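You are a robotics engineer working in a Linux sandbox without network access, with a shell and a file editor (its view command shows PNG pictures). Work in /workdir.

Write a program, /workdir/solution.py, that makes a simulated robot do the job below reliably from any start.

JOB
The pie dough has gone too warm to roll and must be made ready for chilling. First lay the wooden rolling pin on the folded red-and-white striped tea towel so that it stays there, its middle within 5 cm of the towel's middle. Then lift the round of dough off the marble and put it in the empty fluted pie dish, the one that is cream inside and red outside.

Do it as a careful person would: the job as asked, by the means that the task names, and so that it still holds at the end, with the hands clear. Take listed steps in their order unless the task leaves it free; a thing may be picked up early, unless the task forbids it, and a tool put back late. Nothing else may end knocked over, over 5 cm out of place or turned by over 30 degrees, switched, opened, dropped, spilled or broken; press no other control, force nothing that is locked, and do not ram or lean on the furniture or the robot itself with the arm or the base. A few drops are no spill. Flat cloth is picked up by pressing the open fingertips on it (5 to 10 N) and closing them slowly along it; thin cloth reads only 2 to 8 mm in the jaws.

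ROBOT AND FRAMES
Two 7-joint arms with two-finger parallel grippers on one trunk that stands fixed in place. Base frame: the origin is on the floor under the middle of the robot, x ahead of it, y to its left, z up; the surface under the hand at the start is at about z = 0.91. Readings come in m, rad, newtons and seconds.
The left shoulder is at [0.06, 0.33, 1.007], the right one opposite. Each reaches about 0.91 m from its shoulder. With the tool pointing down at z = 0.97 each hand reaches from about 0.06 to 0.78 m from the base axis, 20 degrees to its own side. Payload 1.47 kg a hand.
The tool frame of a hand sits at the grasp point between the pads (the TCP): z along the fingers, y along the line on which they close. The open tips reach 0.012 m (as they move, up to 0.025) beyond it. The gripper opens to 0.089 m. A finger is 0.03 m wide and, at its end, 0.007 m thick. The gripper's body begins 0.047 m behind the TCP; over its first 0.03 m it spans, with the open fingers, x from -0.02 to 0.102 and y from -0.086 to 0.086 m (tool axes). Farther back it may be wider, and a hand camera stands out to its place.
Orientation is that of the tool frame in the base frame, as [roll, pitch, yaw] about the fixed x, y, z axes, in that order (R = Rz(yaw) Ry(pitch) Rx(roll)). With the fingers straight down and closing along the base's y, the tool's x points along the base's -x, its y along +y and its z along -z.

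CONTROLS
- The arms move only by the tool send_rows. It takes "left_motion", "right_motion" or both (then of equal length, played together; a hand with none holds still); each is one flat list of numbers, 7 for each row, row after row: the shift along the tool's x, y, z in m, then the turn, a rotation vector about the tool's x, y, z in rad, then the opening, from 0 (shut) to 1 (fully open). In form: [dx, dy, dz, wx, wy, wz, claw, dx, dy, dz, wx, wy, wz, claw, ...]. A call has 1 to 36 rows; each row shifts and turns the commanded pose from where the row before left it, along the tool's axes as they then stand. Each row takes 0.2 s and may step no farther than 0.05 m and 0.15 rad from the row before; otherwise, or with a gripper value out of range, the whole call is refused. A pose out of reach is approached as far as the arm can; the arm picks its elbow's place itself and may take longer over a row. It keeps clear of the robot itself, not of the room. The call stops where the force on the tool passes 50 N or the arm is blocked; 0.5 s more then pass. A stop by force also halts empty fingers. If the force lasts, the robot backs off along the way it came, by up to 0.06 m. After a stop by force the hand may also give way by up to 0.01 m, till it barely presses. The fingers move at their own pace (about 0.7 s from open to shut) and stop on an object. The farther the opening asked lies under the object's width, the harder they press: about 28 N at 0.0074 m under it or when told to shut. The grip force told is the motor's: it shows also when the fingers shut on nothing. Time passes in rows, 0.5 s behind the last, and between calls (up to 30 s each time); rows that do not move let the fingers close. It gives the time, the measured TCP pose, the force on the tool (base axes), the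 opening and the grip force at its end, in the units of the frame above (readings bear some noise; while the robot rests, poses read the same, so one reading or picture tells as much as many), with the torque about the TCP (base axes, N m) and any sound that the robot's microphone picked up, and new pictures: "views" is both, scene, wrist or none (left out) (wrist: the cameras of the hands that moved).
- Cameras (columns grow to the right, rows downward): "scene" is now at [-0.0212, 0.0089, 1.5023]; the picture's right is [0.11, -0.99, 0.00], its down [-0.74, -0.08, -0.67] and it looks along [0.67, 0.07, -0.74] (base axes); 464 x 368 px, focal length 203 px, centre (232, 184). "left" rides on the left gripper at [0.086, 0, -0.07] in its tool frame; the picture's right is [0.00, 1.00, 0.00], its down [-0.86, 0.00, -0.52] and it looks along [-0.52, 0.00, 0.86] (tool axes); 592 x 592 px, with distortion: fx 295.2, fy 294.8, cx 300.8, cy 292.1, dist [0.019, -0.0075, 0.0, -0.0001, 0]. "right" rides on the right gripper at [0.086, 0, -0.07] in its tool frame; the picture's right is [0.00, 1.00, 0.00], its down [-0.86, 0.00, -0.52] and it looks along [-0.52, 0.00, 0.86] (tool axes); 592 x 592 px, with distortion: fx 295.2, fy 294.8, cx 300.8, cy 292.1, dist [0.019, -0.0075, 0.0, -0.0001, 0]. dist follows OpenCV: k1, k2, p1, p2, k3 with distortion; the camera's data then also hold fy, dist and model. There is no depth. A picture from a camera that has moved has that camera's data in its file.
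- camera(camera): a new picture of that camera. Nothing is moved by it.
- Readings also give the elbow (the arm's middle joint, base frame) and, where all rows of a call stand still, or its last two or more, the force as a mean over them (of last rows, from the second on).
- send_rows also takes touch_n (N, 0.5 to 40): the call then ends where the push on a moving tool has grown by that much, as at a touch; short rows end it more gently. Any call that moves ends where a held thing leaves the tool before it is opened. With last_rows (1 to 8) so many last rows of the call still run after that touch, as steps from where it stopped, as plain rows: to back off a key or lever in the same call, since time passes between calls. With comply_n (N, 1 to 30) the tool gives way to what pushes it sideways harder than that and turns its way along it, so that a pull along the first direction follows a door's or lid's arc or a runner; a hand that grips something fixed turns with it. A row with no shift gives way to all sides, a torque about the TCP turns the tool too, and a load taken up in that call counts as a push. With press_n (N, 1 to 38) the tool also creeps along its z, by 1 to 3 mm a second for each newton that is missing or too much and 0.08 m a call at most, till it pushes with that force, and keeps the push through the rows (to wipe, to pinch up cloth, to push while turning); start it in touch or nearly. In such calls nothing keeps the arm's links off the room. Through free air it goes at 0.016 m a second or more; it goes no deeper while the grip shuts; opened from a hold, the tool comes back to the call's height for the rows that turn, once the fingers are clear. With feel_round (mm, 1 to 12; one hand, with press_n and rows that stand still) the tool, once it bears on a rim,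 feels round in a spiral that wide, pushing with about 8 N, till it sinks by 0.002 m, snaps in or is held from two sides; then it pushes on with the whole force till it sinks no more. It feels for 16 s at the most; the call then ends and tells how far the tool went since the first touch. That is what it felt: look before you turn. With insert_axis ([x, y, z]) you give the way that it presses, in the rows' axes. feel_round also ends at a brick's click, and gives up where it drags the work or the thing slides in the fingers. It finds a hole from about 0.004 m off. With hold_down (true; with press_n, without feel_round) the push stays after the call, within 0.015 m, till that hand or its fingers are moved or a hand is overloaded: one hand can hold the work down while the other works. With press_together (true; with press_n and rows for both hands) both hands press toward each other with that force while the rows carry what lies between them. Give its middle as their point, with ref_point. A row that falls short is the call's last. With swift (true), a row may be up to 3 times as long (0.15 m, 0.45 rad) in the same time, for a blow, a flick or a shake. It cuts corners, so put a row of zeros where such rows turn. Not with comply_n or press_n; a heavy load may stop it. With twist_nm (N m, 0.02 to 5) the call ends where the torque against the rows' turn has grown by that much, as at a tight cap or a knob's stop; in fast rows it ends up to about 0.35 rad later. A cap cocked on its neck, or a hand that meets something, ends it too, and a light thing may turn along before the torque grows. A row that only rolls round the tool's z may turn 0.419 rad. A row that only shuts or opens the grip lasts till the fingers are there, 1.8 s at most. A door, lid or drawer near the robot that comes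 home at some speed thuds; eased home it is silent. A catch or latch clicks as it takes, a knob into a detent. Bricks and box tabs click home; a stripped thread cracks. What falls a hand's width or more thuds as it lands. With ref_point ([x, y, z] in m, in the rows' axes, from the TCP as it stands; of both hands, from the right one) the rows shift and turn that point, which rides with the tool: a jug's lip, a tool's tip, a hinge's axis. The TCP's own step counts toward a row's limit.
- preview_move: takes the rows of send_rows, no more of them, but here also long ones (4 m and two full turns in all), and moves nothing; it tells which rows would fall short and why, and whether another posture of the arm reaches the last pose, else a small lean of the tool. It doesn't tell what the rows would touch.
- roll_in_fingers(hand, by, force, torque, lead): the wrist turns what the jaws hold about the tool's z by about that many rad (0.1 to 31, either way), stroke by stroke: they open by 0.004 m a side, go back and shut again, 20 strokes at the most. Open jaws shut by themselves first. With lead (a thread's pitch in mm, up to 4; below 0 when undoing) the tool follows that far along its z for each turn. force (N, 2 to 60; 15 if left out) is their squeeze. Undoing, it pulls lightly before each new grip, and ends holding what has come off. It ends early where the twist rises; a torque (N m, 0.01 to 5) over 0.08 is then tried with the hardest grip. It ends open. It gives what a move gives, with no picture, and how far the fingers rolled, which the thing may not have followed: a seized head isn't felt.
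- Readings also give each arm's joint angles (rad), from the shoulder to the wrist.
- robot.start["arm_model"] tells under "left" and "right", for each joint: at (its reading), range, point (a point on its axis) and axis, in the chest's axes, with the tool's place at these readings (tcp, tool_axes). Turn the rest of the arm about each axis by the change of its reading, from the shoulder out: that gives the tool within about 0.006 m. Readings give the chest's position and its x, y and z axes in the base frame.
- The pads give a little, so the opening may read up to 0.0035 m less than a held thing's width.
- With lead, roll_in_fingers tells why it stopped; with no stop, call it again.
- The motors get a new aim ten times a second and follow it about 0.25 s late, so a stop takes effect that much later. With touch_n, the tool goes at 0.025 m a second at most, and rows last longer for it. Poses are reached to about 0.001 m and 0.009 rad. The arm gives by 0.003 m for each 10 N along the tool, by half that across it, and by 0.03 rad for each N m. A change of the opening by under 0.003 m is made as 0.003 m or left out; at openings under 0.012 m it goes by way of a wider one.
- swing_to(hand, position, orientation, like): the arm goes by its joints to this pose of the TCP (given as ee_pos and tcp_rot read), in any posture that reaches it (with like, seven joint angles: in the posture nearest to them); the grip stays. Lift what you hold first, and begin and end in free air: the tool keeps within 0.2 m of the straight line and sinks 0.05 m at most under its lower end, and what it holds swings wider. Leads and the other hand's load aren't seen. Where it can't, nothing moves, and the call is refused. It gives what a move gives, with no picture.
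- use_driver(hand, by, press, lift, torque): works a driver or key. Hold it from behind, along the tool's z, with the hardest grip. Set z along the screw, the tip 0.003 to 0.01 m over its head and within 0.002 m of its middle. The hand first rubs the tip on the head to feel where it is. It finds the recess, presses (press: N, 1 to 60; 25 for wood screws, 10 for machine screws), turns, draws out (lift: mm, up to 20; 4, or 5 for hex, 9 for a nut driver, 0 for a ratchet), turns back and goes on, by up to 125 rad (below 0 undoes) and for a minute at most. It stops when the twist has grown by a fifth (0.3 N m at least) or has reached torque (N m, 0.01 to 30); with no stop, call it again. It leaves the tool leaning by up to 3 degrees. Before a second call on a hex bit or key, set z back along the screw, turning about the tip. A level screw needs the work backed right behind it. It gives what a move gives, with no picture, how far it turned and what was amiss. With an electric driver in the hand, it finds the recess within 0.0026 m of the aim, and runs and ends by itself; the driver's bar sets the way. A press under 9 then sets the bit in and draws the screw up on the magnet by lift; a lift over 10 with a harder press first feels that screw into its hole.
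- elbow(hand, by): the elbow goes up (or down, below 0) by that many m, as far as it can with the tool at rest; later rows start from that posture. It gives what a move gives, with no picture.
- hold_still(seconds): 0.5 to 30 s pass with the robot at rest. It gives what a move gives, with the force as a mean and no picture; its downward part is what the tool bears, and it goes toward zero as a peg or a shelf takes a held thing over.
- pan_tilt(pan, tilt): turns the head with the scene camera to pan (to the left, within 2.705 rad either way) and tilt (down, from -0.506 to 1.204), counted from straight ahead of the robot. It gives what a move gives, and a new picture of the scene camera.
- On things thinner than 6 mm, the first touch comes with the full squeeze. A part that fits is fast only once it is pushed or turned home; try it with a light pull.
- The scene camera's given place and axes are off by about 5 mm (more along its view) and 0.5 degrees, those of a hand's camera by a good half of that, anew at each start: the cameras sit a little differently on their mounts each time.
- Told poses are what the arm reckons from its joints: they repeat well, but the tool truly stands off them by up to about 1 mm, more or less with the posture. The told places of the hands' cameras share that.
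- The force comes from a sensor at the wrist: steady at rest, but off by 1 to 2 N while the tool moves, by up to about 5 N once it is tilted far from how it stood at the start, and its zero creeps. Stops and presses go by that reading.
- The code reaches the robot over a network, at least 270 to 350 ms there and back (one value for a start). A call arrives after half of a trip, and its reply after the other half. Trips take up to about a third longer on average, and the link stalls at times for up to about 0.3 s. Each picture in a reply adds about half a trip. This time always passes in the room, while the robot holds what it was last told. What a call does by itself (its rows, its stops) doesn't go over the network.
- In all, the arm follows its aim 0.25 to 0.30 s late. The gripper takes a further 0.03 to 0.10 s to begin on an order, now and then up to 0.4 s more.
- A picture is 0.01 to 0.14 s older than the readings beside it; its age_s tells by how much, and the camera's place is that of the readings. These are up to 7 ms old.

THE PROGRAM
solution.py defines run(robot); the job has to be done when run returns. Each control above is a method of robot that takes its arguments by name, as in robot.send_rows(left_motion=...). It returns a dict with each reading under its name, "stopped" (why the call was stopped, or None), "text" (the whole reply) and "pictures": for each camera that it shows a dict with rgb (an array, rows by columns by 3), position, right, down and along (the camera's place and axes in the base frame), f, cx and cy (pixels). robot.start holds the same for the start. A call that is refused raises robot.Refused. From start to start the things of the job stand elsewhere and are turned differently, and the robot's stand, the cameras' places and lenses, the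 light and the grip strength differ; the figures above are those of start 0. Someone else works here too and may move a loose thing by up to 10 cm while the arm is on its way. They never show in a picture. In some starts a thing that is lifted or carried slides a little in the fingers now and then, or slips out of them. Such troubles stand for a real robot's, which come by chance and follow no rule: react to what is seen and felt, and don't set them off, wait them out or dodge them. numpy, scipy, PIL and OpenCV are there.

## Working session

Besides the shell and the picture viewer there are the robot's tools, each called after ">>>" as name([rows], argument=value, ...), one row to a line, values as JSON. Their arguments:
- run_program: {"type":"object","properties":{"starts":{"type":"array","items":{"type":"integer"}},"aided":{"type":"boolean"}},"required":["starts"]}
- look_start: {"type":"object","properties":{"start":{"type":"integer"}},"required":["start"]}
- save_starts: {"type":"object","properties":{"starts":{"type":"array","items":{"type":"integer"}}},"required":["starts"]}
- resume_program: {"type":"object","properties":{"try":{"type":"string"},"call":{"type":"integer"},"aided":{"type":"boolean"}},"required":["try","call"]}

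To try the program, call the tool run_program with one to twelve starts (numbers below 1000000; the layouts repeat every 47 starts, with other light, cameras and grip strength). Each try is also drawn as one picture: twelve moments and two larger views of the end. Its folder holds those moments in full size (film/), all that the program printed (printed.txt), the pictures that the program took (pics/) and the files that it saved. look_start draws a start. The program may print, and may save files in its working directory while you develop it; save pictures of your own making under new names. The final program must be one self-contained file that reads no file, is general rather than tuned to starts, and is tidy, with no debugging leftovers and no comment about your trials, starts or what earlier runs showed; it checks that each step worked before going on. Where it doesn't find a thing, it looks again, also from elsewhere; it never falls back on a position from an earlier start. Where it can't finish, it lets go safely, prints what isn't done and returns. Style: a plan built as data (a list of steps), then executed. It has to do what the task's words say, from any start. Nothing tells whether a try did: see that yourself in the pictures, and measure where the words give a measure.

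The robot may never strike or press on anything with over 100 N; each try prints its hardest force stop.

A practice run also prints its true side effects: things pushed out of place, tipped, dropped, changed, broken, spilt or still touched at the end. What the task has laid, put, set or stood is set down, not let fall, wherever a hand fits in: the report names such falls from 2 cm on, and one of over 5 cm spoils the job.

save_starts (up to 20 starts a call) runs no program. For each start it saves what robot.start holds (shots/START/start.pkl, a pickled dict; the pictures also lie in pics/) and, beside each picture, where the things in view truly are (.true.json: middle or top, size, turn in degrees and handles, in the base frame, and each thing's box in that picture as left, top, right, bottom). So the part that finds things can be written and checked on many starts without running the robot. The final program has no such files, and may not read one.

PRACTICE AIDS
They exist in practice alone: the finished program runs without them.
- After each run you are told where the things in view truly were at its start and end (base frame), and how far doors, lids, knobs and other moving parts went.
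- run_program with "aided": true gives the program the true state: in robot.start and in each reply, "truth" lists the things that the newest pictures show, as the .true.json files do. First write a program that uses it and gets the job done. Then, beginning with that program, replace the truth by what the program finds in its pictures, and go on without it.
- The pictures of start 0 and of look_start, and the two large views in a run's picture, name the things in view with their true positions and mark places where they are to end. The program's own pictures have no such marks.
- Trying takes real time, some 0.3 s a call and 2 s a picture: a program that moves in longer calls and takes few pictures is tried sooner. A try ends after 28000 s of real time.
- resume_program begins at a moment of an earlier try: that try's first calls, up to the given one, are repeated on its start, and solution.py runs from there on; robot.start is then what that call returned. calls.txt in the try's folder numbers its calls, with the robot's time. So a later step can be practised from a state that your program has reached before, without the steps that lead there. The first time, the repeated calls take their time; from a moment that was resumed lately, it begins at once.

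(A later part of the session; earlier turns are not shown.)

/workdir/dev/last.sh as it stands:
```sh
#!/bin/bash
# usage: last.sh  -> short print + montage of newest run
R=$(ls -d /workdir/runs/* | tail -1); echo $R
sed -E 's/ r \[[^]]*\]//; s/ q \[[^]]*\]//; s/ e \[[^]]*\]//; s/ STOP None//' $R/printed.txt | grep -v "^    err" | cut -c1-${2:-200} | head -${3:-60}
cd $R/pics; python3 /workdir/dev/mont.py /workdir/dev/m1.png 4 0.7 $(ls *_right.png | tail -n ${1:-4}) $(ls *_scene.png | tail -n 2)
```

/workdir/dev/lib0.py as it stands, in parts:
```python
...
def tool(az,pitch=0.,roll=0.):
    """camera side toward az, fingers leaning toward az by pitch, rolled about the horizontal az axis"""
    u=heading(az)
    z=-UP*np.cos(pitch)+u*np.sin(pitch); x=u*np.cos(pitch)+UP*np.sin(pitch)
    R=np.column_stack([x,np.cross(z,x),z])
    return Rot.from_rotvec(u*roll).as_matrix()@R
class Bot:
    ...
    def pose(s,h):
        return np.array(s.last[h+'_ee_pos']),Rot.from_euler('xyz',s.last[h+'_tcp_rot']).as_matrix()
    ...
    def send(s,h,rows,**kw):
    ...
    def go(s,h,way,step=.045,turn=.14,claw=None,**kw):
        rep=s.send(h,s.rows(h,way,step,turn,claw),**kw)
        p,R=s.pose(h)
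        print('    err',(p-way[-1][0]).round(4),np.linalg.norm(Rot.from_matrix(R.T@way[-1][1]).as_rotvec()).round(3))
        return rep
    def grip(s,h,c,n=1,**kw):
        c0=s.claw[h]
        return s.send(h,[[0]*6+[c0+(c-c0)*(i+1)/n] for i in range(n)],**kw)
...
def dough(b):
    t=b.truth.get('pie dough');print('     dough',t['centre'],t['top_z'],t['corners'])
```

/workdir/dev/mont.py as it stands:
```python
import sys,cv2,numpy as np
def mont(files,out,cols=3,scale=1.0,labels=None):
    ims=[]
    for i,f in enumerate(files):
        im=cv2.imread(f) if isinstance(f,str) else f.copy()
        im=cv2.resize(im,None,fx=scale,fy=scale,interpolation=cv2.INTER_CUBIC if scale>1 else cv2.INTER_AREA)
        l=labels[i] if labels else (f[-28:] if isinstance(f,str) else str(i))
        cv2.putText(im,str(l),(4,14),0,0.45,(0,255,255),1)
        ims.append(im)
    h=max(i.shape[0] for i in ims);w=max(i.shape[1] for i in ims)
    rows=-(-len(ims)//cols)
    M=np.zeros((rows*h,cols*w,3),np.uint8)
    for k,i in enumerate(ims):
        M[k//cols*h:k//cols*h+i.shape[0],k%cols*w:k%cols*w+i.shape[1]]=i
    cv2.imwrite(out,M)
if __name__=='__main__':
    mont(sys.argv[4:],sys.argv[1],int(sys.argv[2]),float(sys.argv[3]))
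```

>>> resume_program(try="004_start15", call=18, aided=true)

```text
start 15: the program ran to its end; ended at 63 s after 11 calls; force stops 0; side effects: none; picture: runs/009_start15/film.png
truly, at the start (base frame, m): rolling pin middle [0.564, -0.131, 0.942], turned -92.0 degrees; folded tea towel middle [0.819, -0.076, 0.918], turned 89.0 degrees; pie dough middle [0.562, -0.079, 0.918]; pie dish middle [0.485, 0.299, 0.932], turned -87.0 degrees
truly, at the end (base frame, m): rolling pin middle [0.808, -0.074, 0.947], turned -135.0 degrees; folded tea towel middle [0.815, -0.08, 0.918], turned 89.0 degrees; pie dough middle [0.49, 0.307, 0.93]; pie dish middle [0.485, 0.299, 0.932], turned -87.0 degrees; flour bowl middle [0.73, 0.33, 0.944], turned -90.0 degrees; egg wash ramekin middle [0.69, 0.475, 0.933], turned -90.0 degrees; pastry strip middle [0.386, 0.696, 0.916]; pastry strip middle [0.433, 0.696, 0.916]; baking unit top drawer middle [0.531, 0.04, 0.744], slid to 0.0 (shut 0.0, open 0.42); pastry strip middle [0.477, 0.699, 0.916]; pastry strip middle [0.526, 0.696, 0.916]; baking sheet middle [0.55, 0.698, 0.919], turned 0.0 degrees
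truly, parts that move: baking unit top drawer slides from 0 (shut) to 420 (open) mm: 0 at the start, 0 to 0 on the way, 0 at the end; baking unit middle drawer slides from 0 (shut) to 420 (open) mm: 0 at the start, 0 to 0 on the way, 0 at the end
, 0.917], [0.502, -0.12, 0.918], [0.567, -0.149, 0.913]]
t 51.4 right p [0.4865, 0.2996, 1.0458] r [-3.135, -0.372, 0.957] F [0.4, -0.5, -0.8] M [0.0, 0.07, 0.02] w 0.01 g 6.2 q [0.972, 0.923, 0.009, 0.564, -0.009, 1.285, 0.021] e [0.2089, -0.11, 1.142] STOP None
     dough [0.493, 0.31, 1.008] 1.063 [[0.55, 0.352, 1.016], [0.502, 0.379, 1.007], [0.441, 0.276, 0.975], [0.51, 0.256, 0.984]]
t 52.9 right p [0.4864, 0.2996, 1.0437] r [-3.133, -0.37, 0.957] F [0.2, -0.6, -2.2] M [0.07, 0.04, 0.02] w 0.0096 g 5.3 q [0.972, 0.922, 0.01, 0.571, -0.007, 1.279, 0.019] e [0.209, -0.1109, 1.1421] STOP None
     dough [0.493, 0.31, 1.002] 1.063 [[0.55, 0.35, 1.003], [0.502, 0.376, 0.993], [0.44, 0.278, 0.969], [0.509, 0.258, 0.975]]
t 54.3 right p [0.4864, 0.2996, 1.0436] r [-3.133, -0.37, 0.957] F [0.3, -0.6, -2.2] M [0.06, 0.05, 0.02] w 0.0092 g 5.3 q [0.972, 0.922, 0.01, 0.571, -0.007, 1.279, 0.019] e [0.209, -0.1109, 1.1421] STOP None
     dough [0.493, 0.31, 0.998] 1.066 [[0.55, 0.348, 0.996], [0.502, 0.374, 0.985], [0.44, 0.279, 0.966], [0.508, 0.26, 0.97]]
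t 55.8 right p [0.4864, 0.2996, 1.0436] r [-3.133, -0.37, 0.957] F [0.2, -0.7, -2.2] M [0.08, 0.04, 0.03] w 0.0092 g 4.4 q [0.972, 0.922, 0.01, 0.571, -0.007, 1.279, 0.019] e [0.209, -0.1109, 1.1421] STOP None
     dough [0.492, 0.31, 0.995] 1.068 [[0.549, 0.346, 0.991], [0.502, 0.371, 0.979], [0.44, 0.281, 0.962], [0.494, 0.258, 0.956]]
t 57.7 right p [0.4848, 0.2992, 0.9615] r [-3.141, -0.387, 0.958] F [1.1, 0.1, 2.1] M [0.04, 0.03, 0.02] w 0.0092 g 4.7 q [1.005, 0.789, -0.045, 1.047, 0.031, 0.92, 0.007] e [0.1929, -0.1249, 1.1762] STOP None
    err [-0.0002  0.0002  0.0015] 0.004
     dough [0.489, 0.307, 0.931] 0.985 [[0.551, 0.35, 0.926], [0.51, 0.384, 0.927], [0.427, 0.269, 0.925], [0.492, 0.237, 0.923]]
t 59.9 right p [0.4851, 0.2991, 0.9598] r [-3.142, -0.384, 0.96] F [0.0, -0.4, -0.1] M [0.06, 0.0, 0.02] w 0.0439 g 0.1 q [1.004, 0.794, -0.045, 1.044, 0.031, 0.922, 0.005] e [0.1942, -0.124, 1.175] STOP None
     dough [0.49, 0.307, 0.93] 0.984 [[0.551, 0.35, 0.926], [0.504, 0.383, 0.923], [0.427, 0.269, 0.925], [0.492, 0.236, 0.923]]
t 62.1 right p [0.4626, 0.268, 1.0526] r [-3.142, -0.384, 0.96] F [0.1, -0.5, -0.1] M [0.06, 0.01, 0.01] w 0.0439 g 0.1 q [1.005, 0.6, -0.04, 1.098, 0.019, 1.059, 0.01] e [0.1739, -0.1552, 1.2189] STOP None
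    err [-0.001  -0.0004  0.0001] 0.0
     dough [0.49, 0.307, 0.93] 0.983 [[0.551, 0.35, 0.926], [0.504, 0.382, 0.923], [0.427, 0.269, 0.925], [0.492, 0.236, 0.923]]
```

```bash
cd /workdir && dev/last.sh 7 150
```

```text
/workdir/runs/009_start15
t 38.0 right p [0.5621, -0.0794, 0.9477] F [0.1, 0.5, 0.1] M [-0.04, 0.02, 0.0] w 0.0888 g 0.2
t 40.5 right p [0.5624, -0.0796, 0.9351] F [-0.1, -0.3, 4.0] M [0.03, 0.01, 0.0] w 0.0888 g 0.4
t 42.5 right p [0.5624, -0.0797, 0.9315] F [-0.1, -0.5, 6.2] M [0.05, 0.01, 0.01] w 0.0892 g 0.2
t 47.8 right p [0.5628, -0.08, 0.9414] F [0.6, -0.3, 8.2] M [0.08, 0.04, 0.02] w 0.0123 g 13.4
     dough [0.562, -0.08, 0.919] 0.946 [[0.622, -0.039, 0.92], [0.57, -0.007, 0.917], [0.502, -0.12, 0.918], [0.567, -0.149, 0.913]]
t 51.4 right p [0.4865, 0.2996, 1.0458] F [0.4, -0.5, -0.8] M [0.0, 0.07, 0.02] w 0.01 g 6.2
     dough [0.493, 0.31, 1.008] 1.063 [[0.55, 0.352, 1.016], [0.502, 0.379, 1.007], [0.441, 0.276, 0.975], [0.51, 0.256, 0.984]]
t 52.9 right p [0.4864, 0.2996, 1.0437] F [0.2, -0.6, -2.2] M [0.07, 0.04, 0.02] w 0.0096 g 5.3
     dough [0.493, 0.31, 1.002] 1.063 [[0.55, 0.35, 1.003], [0.502, 0.376, 0.993], [0.44, 0.278, 0.969], [0.509, 0.258, 0.975]]
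t 54.3 right p [0.4864, 0.2996, 1.0436] F [0.3, -0.6, -2.2] M [0.06, 0.05, 0.02] w 0.0092 g 5.3
     dough [0.493, 0.31, 0.998] 1.066 [[0.55, 0.348, 0.996], [0.502, 0.374, 0.985], [0.44, 0.279, 0.966], [0.508, 0.26, 0.97]]
t 55.8 right p [0.4864, 0.2996, 1.0436] F [0.2, -0.7, -2.2] M [0.08, 0.04, 0.03] w 0.0092 g 4.4
     dough [0.492, 0.31, 0.995] 1.068 [[0.549, 0.346, 0.991], [0.502, 0.371, 0.979], [0.44, 0.281, 0.962], [0.494, 0.258, 0.956]]
t 57.7 right p [0.4848, 0.2992, 0.9615] F [1.1, 0.1, 2.1] M [0.04, 0.03, 0.02] w 0.0092 g 4.7
     dough [0.489, 0.307, 0.931] 0.985 [[0.551, 0.35, 0.926], [0.51, 0.384, 0.927], [0.427, 0.269, 0.925], [0.492, 0.237, 0.923]]
t 59.9 right p [0.4851, 0.2991, 0.9598] F [0.0, -0.4, -0.1] M [0.06, 0.0, 0.02] w 0.0439 g 0.1
     dough [0.49, 0.307, 0.93] 0.984 [[0.551, 0.35, 0.926], [0.504, 0.383, 0.923], [0.427, 0.269, 0.925], [0.492, 0.236, 0.923]]
t 62.1 right p [0.4626, 0.268, 1.0526] F [0.1, -0.5, -0.1] M [0.06, 0.01, 0.01] w 0.0439 g 0.1
     dough [0.49, 0.307, 0.93] 0.983 [[0.551, 0.35, 0.926], [0.504, 0.382, 0.923], [0.427, 0.269, 0.925], [0.492, 0.236, 0.923]]
```

View /workdir/dev/m1.png

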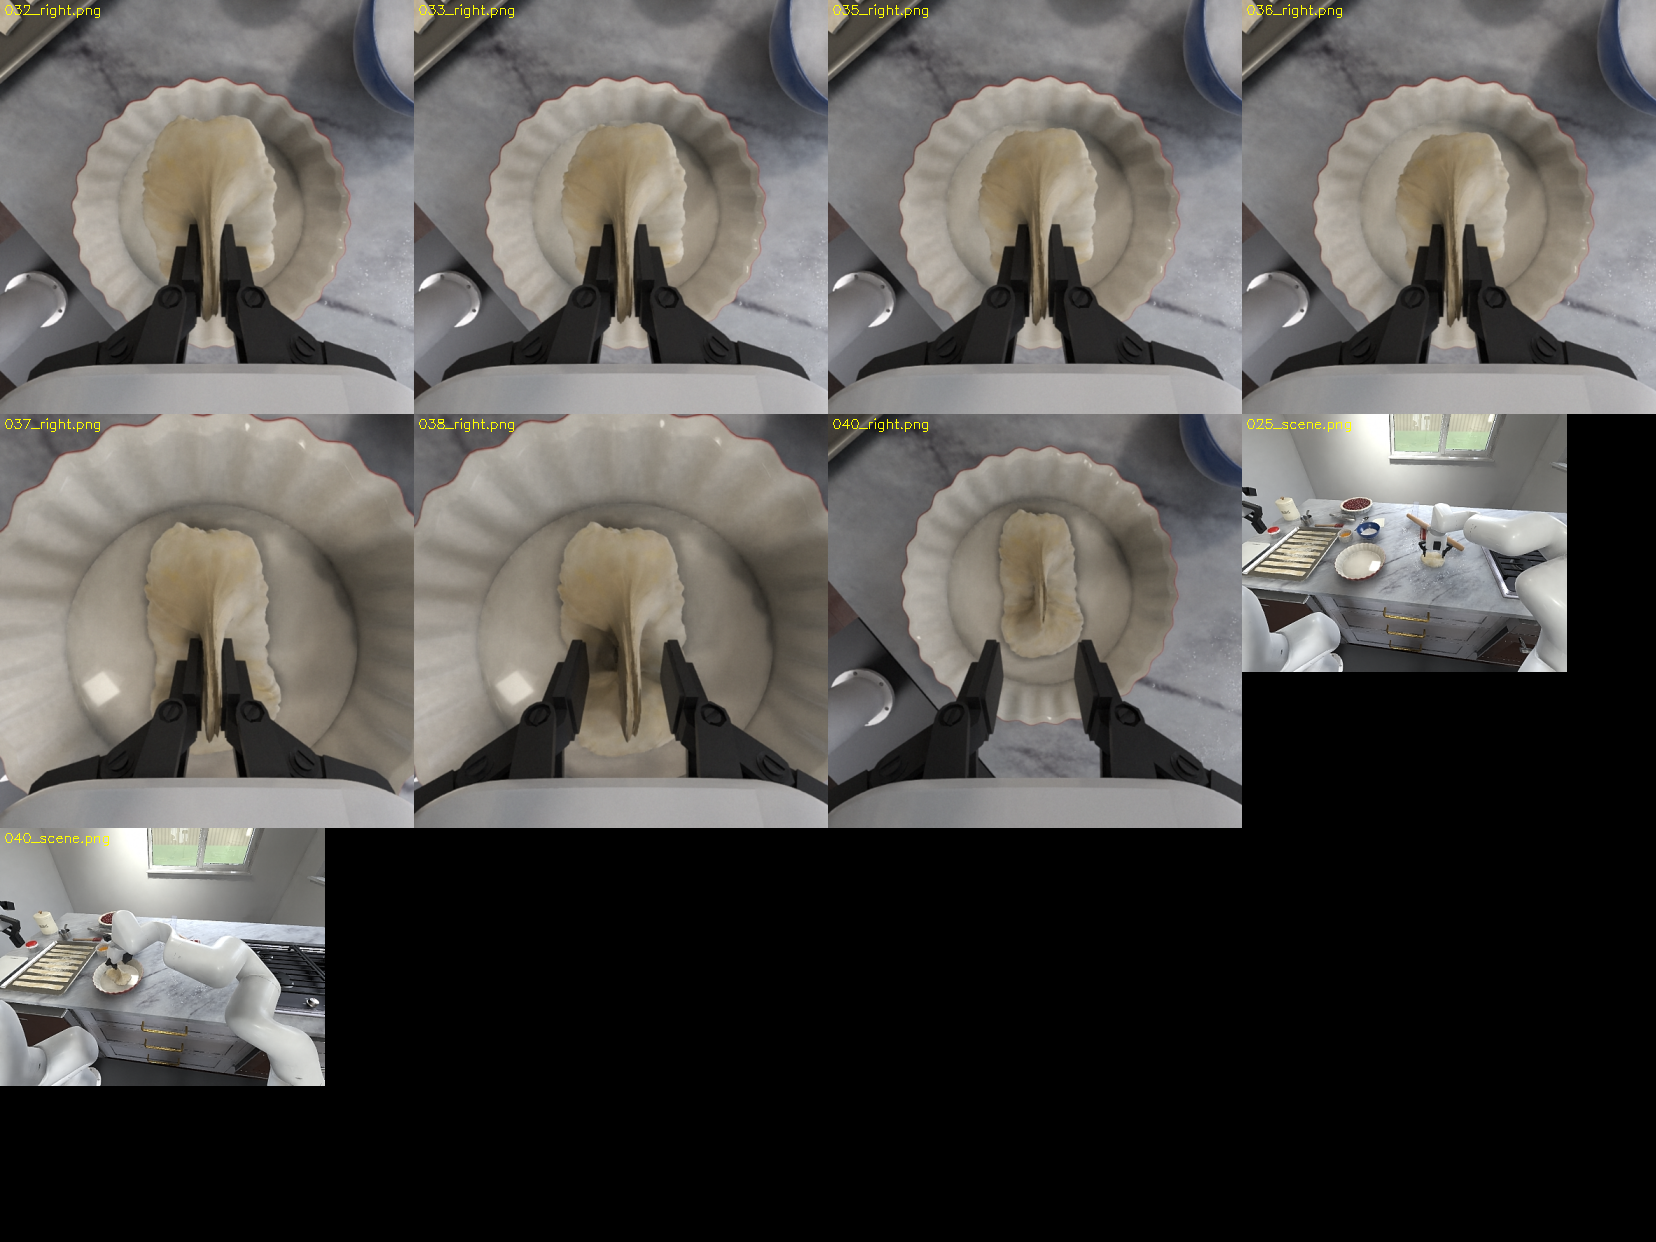

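```bash
cd /workdir && cat dev/lib0.py > solution.py; cat >> solution.py <<'E'
def run(robot):
    b=Bot(robot);D=np.radians;h='right'
    d=np.array([0.562,-0.08,0.918]);G=tool(D(50))
    b.go(h,[(d+[0,0,.04],G)],claw=.62)
    rep=b.go(h,[((d[0],d[1],.944),G)],step=.002)
    rep=b.send(h,[[0]*6+[.62]]*10,press_n=9)
    b.grip(h,.09,n=14,press_n=9,views='wrist');dough(b)
    p,R=b.pose(h)
    P=tool(D(55),D(22))
    rows=b.rows(h,[(p+[0,0,.015],R),(p+[0,0,.045],R),(p+[0,0.02,.11],R),((.485,.299,1.05),P)],step=.045)
    b.send(h,rows,views='wrist');dough(b)
    for i in range(2):
        b.send(h,[[0]*6+[.09]]*2);dough(b)
    b.go(h,[((.485,.299,.955),P)],step=.025,views='wrist');dough(b)
    b.grip(h,.5,n=3);dough(b)
    p,R=b.pose(h)
    b.go(h,[(p-R[:,2]*.1,R)],step=.02,views='both');dough(b)
E
```

```text
(no output)
```

>>> resume_program(try="004_start15", call=18, aided=true)

```text
start 15: the program ran to its end; ended at 63 s after 10 calls; force stops 0; side effects: none; picture: runs/010_start15/film.png
truly, at the start (base frame, m): rolling pin middle [0.564, -0.131, 0.942], turned -92.0 degrees; folded tea towel middle [0.819, -0.076, 0.918], turned 89.0 degrees; pie dough middle [0.562, -0.079, 0.918]; pie dish middle [0.485, 0.299, 0.932], turned -87.0 degrees
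truly, at the end (base frame, m): rolling pin middle [0.808, -0.074, 0.947], turned -135.0 degrees; pie dough middle [0.474, 0.317, 0.93]; pie dish middle [0.485, 0.299, 0.932], turned -87.0 degrees; flour bowl middle [0.73, 0.33, 0.944], turned -90.0 degrees; egg wash ramekin middle [0.69, 0.475, 0.933], turned -90.0 degrees; pastry strip middle [0.386, 0.696, 0.916]; baking unit top drawer middle [0.531, 0.04, 0.744], slid to 0.0 (shut 0.0, open 0.42); pastry strip middle [0.433, 0.696, 0.916]; pastry strip middle [0.477, 0.699, 0.916]; pastry strip middle [0.526, 0.696, 0.916]; baking sheet middle [0.55, 0.698, 0.919], turned 0.0 degrees
truly, parts that move: baking unit top drawer slides from 0 (shut) to 420 (open) mm: 0 at the start, 0 to 0 on the way, 0 at the end
01, 0.869] F [-0.3, -0.5, 9.2] M [0.08, 0.0, -0.02] w 0.0112 g 8.9 q [0.613, 0.323, -0.176, 1.707, 0.065, 1.107, -0.45] e [0.1809, -0.2559, 1.268] STOP None
     dough [0.563, -0.08, 0.918] 0.946 [[0.616, -0.042, 0.917], [0.546, -0.018, 0.919], [0.51, -0.122, 0.917], [0.588, -0.143, 0.917]]
t 53.8 right p [0.4842, 0.2982, 1.0421] r [-3.138, -0.377, 0.96] F [0.0, -0.5, -0.5] M [0.09, -0.02, 0.01] w 0.0081 g 0.0 q [0.974, 0.855, 0.009, 0.696, -0.01, 1.213, 0.019] e [0.203, -0.1179, 1.16] STOP stopped in row 13 (right hand): the held thing left the tool; the commanded pose is now the measured one
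     dough [0.473, 0.311, 0.943] 0.995 [[0.517, 0.26, 0.935], [0.488, 0.367, 0.93], [0.424, 0.356, 0.948], [0.462, 0.248, 0.929]]
t 55.2 right p [0.4843, 0.2981, 1.0424] r [-3.138, -0.377, 0.96] F [0.0, -0.4, -0.3] M [0.06, -0.02, 0.0] w 0.0081 g 0.1 q [0.974, 0.853, 0.009, 0.7, -0.01, 1.211, 0.019] e [0.203, -0.119, 1.16] STOP None
     dough [0.472, 0.313, 0.94] 0.989 [[0.517, 0.26, 0.933], [0.49, 0.368, 0.925], [0.425, 0.363, 0.947], [0.463, 0.248, 0.928]]
t 56.5 right p [0.4843, 0.2981, 1.0423] r [-3.138, -0.377, 0.96] F [0.0, -0.2, -0.3] M [0.05, -0.03, 0.01] w 0.0081 g 0.1 q [0.974, 0.853, 0.009, 0.7, -0.01, 1.211, 0.019] e [0.203, -0.119, 1.16] STOP None
     dough [0.472, 0.313, 0.939] 0.987 [[0.518, 0.26, 0.932], [0.491, 0.368, 0.924], [0.426, 0.365, 0.945], [0.463, 0.248, 0.928]]
t 58.2 right p [0.4851, 0.299, 0.9588] r [3.14, -0.391, 0.963] F [-0.7, -1.1, 4.6] M [0.04, 0.02, 0.03] w 0.0081 g 0.1 q [0.972, 0.784, 0.012, 1.065, -0.021, 0.902, 0.026] e [0.1969, -0.1279, 1.177] STOP None
    err [0.0001 0.     0.0038] 0.008
     dough [0.475, 0.316, 0.931] 0.967 [[0.526, 0.266, 0.928], [0.482, 0.38, 0.923], [0.426, 0.369, 0.941], [0.466, 0.248, 0.927]]
t 60.4 right p [0.4846, 0.2985, 0.9552] r [3.14, -0.386, 0.961] F [0.2, -0.3, 1.2] M [0.06, 0.03, 0.01] w 0.0445 g 0.0 q [0.972, 0.789, 0.012, 1.065, -0.021, 0.904, 0.026] e [0.1981, -0.1271, 1.1761] STOP None
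     dough [0.474, 0.318, 0.929] 0.963 [[0.537, 0.272, 0.931], [0.483, 0.382, 0.92], [0.421, 0.371, 0.933], [0.472, 0.245, 0.922]]
t 62.5 right p [0.4633, 0.2679, 1.0467] r [3.14, -0.384, 0.962] F [0.3, -0.1, -0.6] M [0.04, 0.03, 0.01] w 0.0449 g 0.1 q [0.967, 0.599, 0.021, 1.117, -0.024, 1.044, 0.028] e [0.1769, -0.158, 1.2201] STOP None
    err [ 0.0004  0.0002 -0.0011] 0.002
     dough [0.474, 0.317, 0.93] 0.963 [[0.536, 0.272, 0.932], [0.484, 0.381, 0.92], [0.422, 0.371, 0.934], [0.467, 0.248, 0.926]]
```

```bash
cd /workdir && sed -i 's/ \$(ls \*_scene.png | tail -n 2)//' dev/last.sh && dev/last.sh 4 150
```

```text
/workdir/runs/010_start15
t 38.0 right p [0.5623, -0.0797, 0.9582] F [0.2, -0.4, -0.3] M [0.05, 0.02, -0.01] w 0.0549 g 0.2
t 40.5 right p [0.562, -0.0796, 0.9465] F [0.1, -0.8, 3.0] M [0.06, 0.04, 0.0] w 0.0553 g 0.7
t 43.3 right p [0.5627, -0.0791, 0.9409] F [0.0, -0.7, 7.5] M [0.05, 0.03, 0.0] w 0.0556 g 1.4
t 49.9 right p [0.5632, -0.0793, 0.9417] F [-0.3, -0.5, 9.2] M [0.08, 0.0, -0.02] w 0.0112 g 8.9
     dough [0.563, -0.08, 0.918] 0.946 [[0.616, -0.042, 0.917], [0.546, -0.018, 0.919], [0.51, -0.122, 0.917], [0.588, -0.143, 0.917]]
t 53.8 right p [0.4842, 0.2982, 1.0421] F [0.0, -0.5, -0.5] M [0.09, -0.02, 0.01] w 0.0081 g 0.0 STOP stopped in row 13 (right hand): the held thing l
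     dough [0.473, 0.311, 0.943] 0.995 [[0.517, 0.26, 0.935], [0.488, 0.367, 0.93], [0.424, 0.356, 0.948], [0.462, 0.248, 0.929]]
t 55.2 right p [0.4843, 0.2981, 1.0424] F [0.0, -0.4, -0.3] M [0.06, -0.02, 0.0] w 0.0081 g 0.1
     dough [0.472, 0.313, 0.94] 0.989 [[0.517, 0.26, 0.933], [0.49, 0.368, 0.925], [0.425, 0.363, 0.947], [0.463, 0.248, 0.928]]
t 56.5 right p [0.4843, 0.2981, 1.0423] F [0.0, -0.2, -0.3] M [0.05, -0.03, 0.01] w 0.0081 g 0.1
     dough [0.472, 0.313, 0.939] 0.987 [[0.518, 0.26, 0.932], [0.491, 0.368, 0.924], [0.426, 0.365, 0.945], [0.463, 0.248, 0.928]]
t 58.2 right p [0.4851, 0.299, 0.9588] F [-0.7, -1.1, 4.6] M [0.04, 0.02, 0.03] w 0.0081 g 0.1
     dough [0.475, 0.316, 0.931] 0.967 [[0.526, 0.266, 0.928], [0.482, 0.38, 0.923], [0.426, 0.369, 0.941], [0.466, 0.248, 0.927]]
t 60.4 right p [0.4846, 0.2985, 0.9552] F [0.2, -0.3, 1.2] M [0.06, 0.03, 0.01] w 0.0445 g 0.0
     dough [0.474, 0.318, 0.929] 0.963 [[0.537, 0.272, 0.931], [0.483, 0.382, 0.92], [0.421, 0.371, 0.933], [0.472, 0.245, 0.922]]
t 62.5 right p [0.4633, 0.2679, 1.0467] F [0.3, -0.1, -0.6] M [0.04, 0.03, 0.01] w 0.0449 g 0.1
     dough [0.474, 0.317, 0.93] 0.963 [[0.536, 0.272, 0.932], [0.484, 0.381, 0.92], [0.422, 0.371, 0.934], [0.467, 0.248, 0.926]]
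```

View /workdir/dev/m1.png

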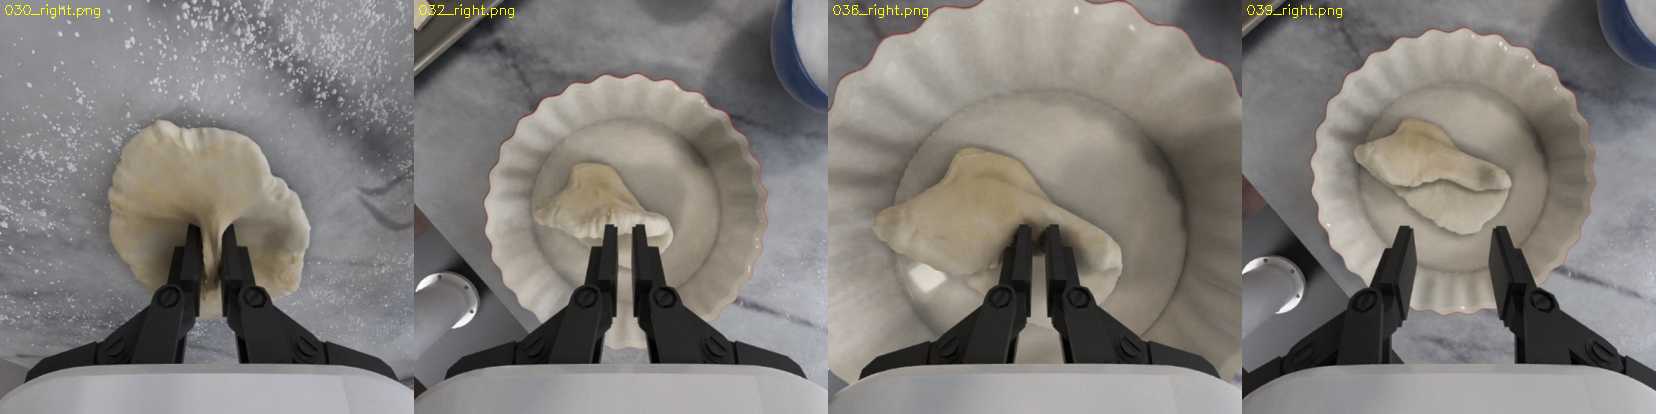

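```bash
cd /workdir && cat dev/lib0.py > solution.py; cat >> solution.py <<'E'
def run(robot):
    b=Bot(robot);D=np.radians;h='right'
    d=np.array([0.562,-0.08,0.918]);G=tool(D(70))
    b.go(h,[(d+[0,0,.03],G)])
    rep=b.go(h,[((d[0],d[1],.932),G)],step=.002)
    b.send(h,[[0]*6+[1.]]*6+[[0]*6+[c] for c in np.linspace(1,.1,20)],press_n=7.5,views='wrist');dough(b)
    p,R=b.pose(h)
    P=tool(D(55),D(22))
    rows=b.rows(h,[(p+[0,0,.015],R),(p+[0,0,.045],R),(p+[0,0.02,.10],R),((.485,.27,1.04),P),((.48,.29,1.04),P)],step=.04)
    b.send(h,rows,views='wrist');dough(b)
    b.go(h,[((.48,.29,.97),P),((.48,.29,.958),P),((.48,.29,.95),P)],step=.025,views='wrist');dough(b)
    b.grip(h,.9,n=12,press_n=4,views='wrist');dough(b)
    p,R=b.pose(h)
    b.go(h,[(p-R[:,2]*.07,R)],step=.02,views='wrist');dough(b)
    Q=R@Rot.from_rotvec([0,0,np.pi/2]).as_matrix()
    b.go(h,[(np.r_[p[:2],1.02],Q)],claw=.22,views='wrist');dough(b)
    b.go(h,[(np.r_[p[:2],.962],Q)],step=.01,views='wrist');dough(b)
    b.go(h,[(np.r_[p[:2],1.03]-[.02,.03,0],Q)],step=.02,views='wrist');dough(b)
E
```

```text
(no output)
```

>>> resume_program(try="004_start15", call=18, aided=true)

```text
start 15: the program ran to its end; ended at 70 s after 10 calls; force stops 0; side effects: none; picture: runs/011_start15/film.png
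truly, at the start (base frame, m): rolling pin middle [0.564, -0.131, 0.942], turned -92.0 degrees; folded tea towel middle [0.819, -0.076, 0.918], turned 89.0 degrees; pie dough middle [0.562, -0.079, 0.918]; pie dish middle [0.485, 0.299, 0.932], turned -87.0 degrees
truly, at the end (base frame, m): rolling pin middle [0.808, -0.074, 0.947], turned -135.0 degrees; folded tea towel middle [0.815, -0.08, 0.918], turned 89.0 degrees; pie dough middle [0.478, 0.299, 0.929]; pie dish middle [0.485, 0.299, 0.932], turned -87.0 degrees; flour bowl middle [0.73, 0.33, 0.944], turned -90.0 degrees; egg wash ramekin middle [0.69, 0.475, 0.933], turned -90.0 degrees; baking unit top drawer middle [0.531, 0.04, 0.744], slid to 0.0 (shut 0.0, open 0.42); pastry strip middle [0.386, 0.696, 0.916]; pastry strip middle [0.433, 0.696, 0.916]; pastry strip middle [0.477, 0.699, 0.916]; pastry strip middle [0.526, 0.696, 0.916]; baking sheet middle [0.55, 0.698, 0.919], turned 0.0 degrees
truly, parts that move: baking unit top drawer slides from 0 (shut) to 420 (open) mm: 0 at the start, 0 to 0 on the way, 0 at the end
.0, -2.3] M [0.0, 0.02, 0.0] w 0.0108 g 6.7 q [0.972, 0.75, 0.012, 0.902, -0.016, 1.112, 0.019] e [0.1939, -0.1329, 1.185] STOP None
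     dough [0.484, 0.3, 0.998] 1.048 [[0.529, 0.362, 0.993], [0.483, 0.364, 0.995], [0.431, 0.268, 0.966], [0.497, 0.241, 0.965]]
t 56.6 right p [0.4802, 0.2906, 0.9547] r [-3.142, -0.389, 0.955] F [1.1, 0.7, 4.1] M [0.05, 0.03, 0.01] w 0.0104 g 5.8 q [0.995, 0.738, -0.03, 1.154, 0.016, 0.86, 0.014] e [0.19, -0.1329, 1.188] STOP None
    err [0.0002 0.0006 0.0047] 0.007
     dough [0.485, 0.299, 0.93] 0.972 [[0.534, 0.363, 0.923], [0.495, 0.37, 0.923], [0.425, 0.257, 0.925], [0.488, 0.225, 0.923]]
t 60.2 right p [0.4816, 0.2932, 0.9435] r [-3.138, -0.382, 0.955] F [-0.1, -0.7, 0.2] M [0.07, 0.02, 0.01] w 0.0796 g 0.4 q [0.993, 0.766, -0.026, 1.136, 0.016, 0.857, 0.016] e [0.193, -0.129, 1.1819] STOP None
     dough [0.486, 0.298, 0.928] 0.968 [[0.545, 0.332, 0.927], [0.514, 0.374, 0.924], [0.424, 0.264, 0.921], [0.48, 0.223, 0.924]]
t 62.1 right p [0.4669, 0.2709, 1.0075] r [-3.138, -0.386, 0.955] F [0.3, 0.2, -1.0] M [0.02, 0.04, 0.02] w 0.0796 g 0.1 q [0.991, 0.611, -0.021, 1.21, 0.01, 0.935, 0.016] e [0.177, -0.1539, 1.2169] STOP None
    err [ 0.0002 -0.0009 -0.001 ] 0.004
     dough [0.483, 0.295, 0.934] 0.987 [[0.536, 0.357, 0.924], [0.497, 0.368, 0.925], [0.423, 0.257, 0.923], [0.478, 0.221, 0.943]]
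t 65.5 right p [0.4814, 0.2937, 1.0202] r [-2.754, 0.004, -0.614] F [0.4, -1.0, -0.4] M [0.04, 0.0, 0.04] w 0.0196 g 0.2 q [1.112, 0.773, -0.26, 0.925, 0.206, 1.075, 1.511] e [0.1789, -0.1201, 1.181] STOP None
    err [-0.0002  0.0005  0.0002] 0.006
     dough [0.477, 0.302, 0.935] 0.991 [[0.543, 0.325, 0.93], [0.505, 0.37, 0.925], [0.416, 0.265, 0.925], [0.455, 0.233, 0.941]]
t 67.7 right p [0.4823, 0.2922, 0.9664] r [-2.761, 0.002, -0.612] F [0.5, -1.6, 4.9] M [-0.02, -0.01, 0.02] w 0.0196 g 0.1 q [1.122, 0.768, -0.25, 1.084, 0.211, 0.929, 1.494] e [0.176, -0.119, 1.1819] STOP None
    err [ 0.0007 -0.001   0.0044] 0.003
     dough [0.478, 0.301, 0.93] 0.957 [[0.545, 0.328, 0.929], [0.505, 0.37, 0.924], [0.414, 0.265, 0.926], [0.462, 0.227, 0.938]]
t 69.6 right p [0.4606, 0.2634, 1.0236] r [-2.766, 0.002, -0.612] F [0.2, -0.2, -1.0] M [0.04, 0.01, 0.0] w 0.0192 g 0.0 q [1.155, 0.59, -0.267, 1.21, 0.178, 0.986, 1.503] e [0.155, -0.1482, 1.2217] STOP None
    err [-0.001   0.0002 -0.0064] 0.007
     dough [0.478, 0.299, 0.929] 0.958 [[0.545, 0.327, 0.928], [0.505, 0.37, 0.925], [0.414, 0.258, 0.924], [0.468, 0.225, 0.933]]
```

```bash
cd /workdir && dev/last.sh 8 150
```

```text
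/workdir/runs/011_start15
t 38.4 right p [0.5621, -0.0791, 0.9483] F [0.2, -0.4, -0.2] M [0.04, 0.02, 0.0] w 0.0888 g 0.2
t 41.1 right p [0.5625, -0.0794, 0.9347] F [-0.2, 0.0, 3.9] M [-0.04, 0.01, 0.0] w 0.0888 g 0.2
t 50.8 right p [0.5632, -0.0797, 0.9408] F [-0.4, -0.5, 7.9] M [0.07, 0.02, -0.02] w 0.0127 g 12.1
     dough [0.563, -0.079, 0.919] 0.948 [[0.596, -0.007, 0.917], [0.546, -0.012, 0.918], [0.515, -0.134, 0.918], [0.589, -0.145, 0.917]]
t 54.6 right p [0.4786, 0.2895, 1.0332] F [0.1, 0.0, -2.3] M [0.0, 0.02, 0.0] w 0.0108 g 6.7
     dough [0.484, 0.3, 0.998] 1.048 [[0.529, 0.362, 0.993], [0.483, 0.364, 0.995], [0.431, 0.268, 0.966], [0.497, 0.241, 0.965]]
t 56.6 right p [0.4802, 0.2906, 0.9547] F [1.1, 0.7, 4.1] M [0.05, 0.03, 0.01] w 0.0104 g 5.8
     dough [0.485, 0.299, 0.93] 0.972 [[0.534, 0.363, 0.923], [0.495, 0.37, 0.923], [0.425, 0.257, 0.925], [0.488, 0.225, 0.923]]
t 60.2 right p [0.4816, 0.2932, 0.9435] F [-0.1, -0.7, 0.2] M [0.07, 0.02, 0.01] w 0.0796 g 0.4
     dough [0.486, 0.298, 0.928] 0.968 [[0.545, 0.332, 0.927], [0.514, 0.374, 0.924], [0.424, 0.264, 0.921], [0.48, 0.223, 0.924]]
t 62.1 right p [0.4669, 0.2709, 1.0075] F [0.3, 0.2, -1.0] M [0.02, 0.04, 0.02] w 0.0796 g 0.1
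     dough [0.483, 0.295, 0.934] 0.987 [[0.536, 0.357, 0.924], [0.497, 0.368, 0.925], [0.423, 0.257, 0.923], [0.478, 0.221, 0.943]]
t 65.5 right p [0.4814, 0.2937, 1.0202] F [0.4, -1.0, -0.4] M [0.04, 0.0, 0.04] w 0.0196 g 0.2
     dough [0.477, 0.302, 0.935] 0.991 [[0.543, 0.325, 0.93], [0.505, 0.37, 0.925], [0.416, 0.265, 0.925], [0.455, 0.233, 0.941]]
t 67.7 right p [0.4823, 0.2922, 0.9664] F [0.5, -1.6, 4.9] M [-0.02, -0.01, 0.02] w 0.0196 g 0.1
     dough [0.478, 0.301, 0.93] 0.957 [[0.545, 0.328, 0.929], [0.505, 0.37, 0.924], [0.414, 0.265, 0.926], [0.462, 0.227, 0.938]]
t 69.6 right p [0.4606, 0.2634, 1.0236] F [0.2, -0.2, -1.0] M [0.04, 0.01, 0.0] w 0.0192 g 0.0
     dough [0.478, 0.299, 0.929] 0.958 [[0.545, 0.327, 0.928], [0.505, 0.37, 0.925], [0.414, 0.258, 0.924], [0.468, 0.225, 0.933]]
```

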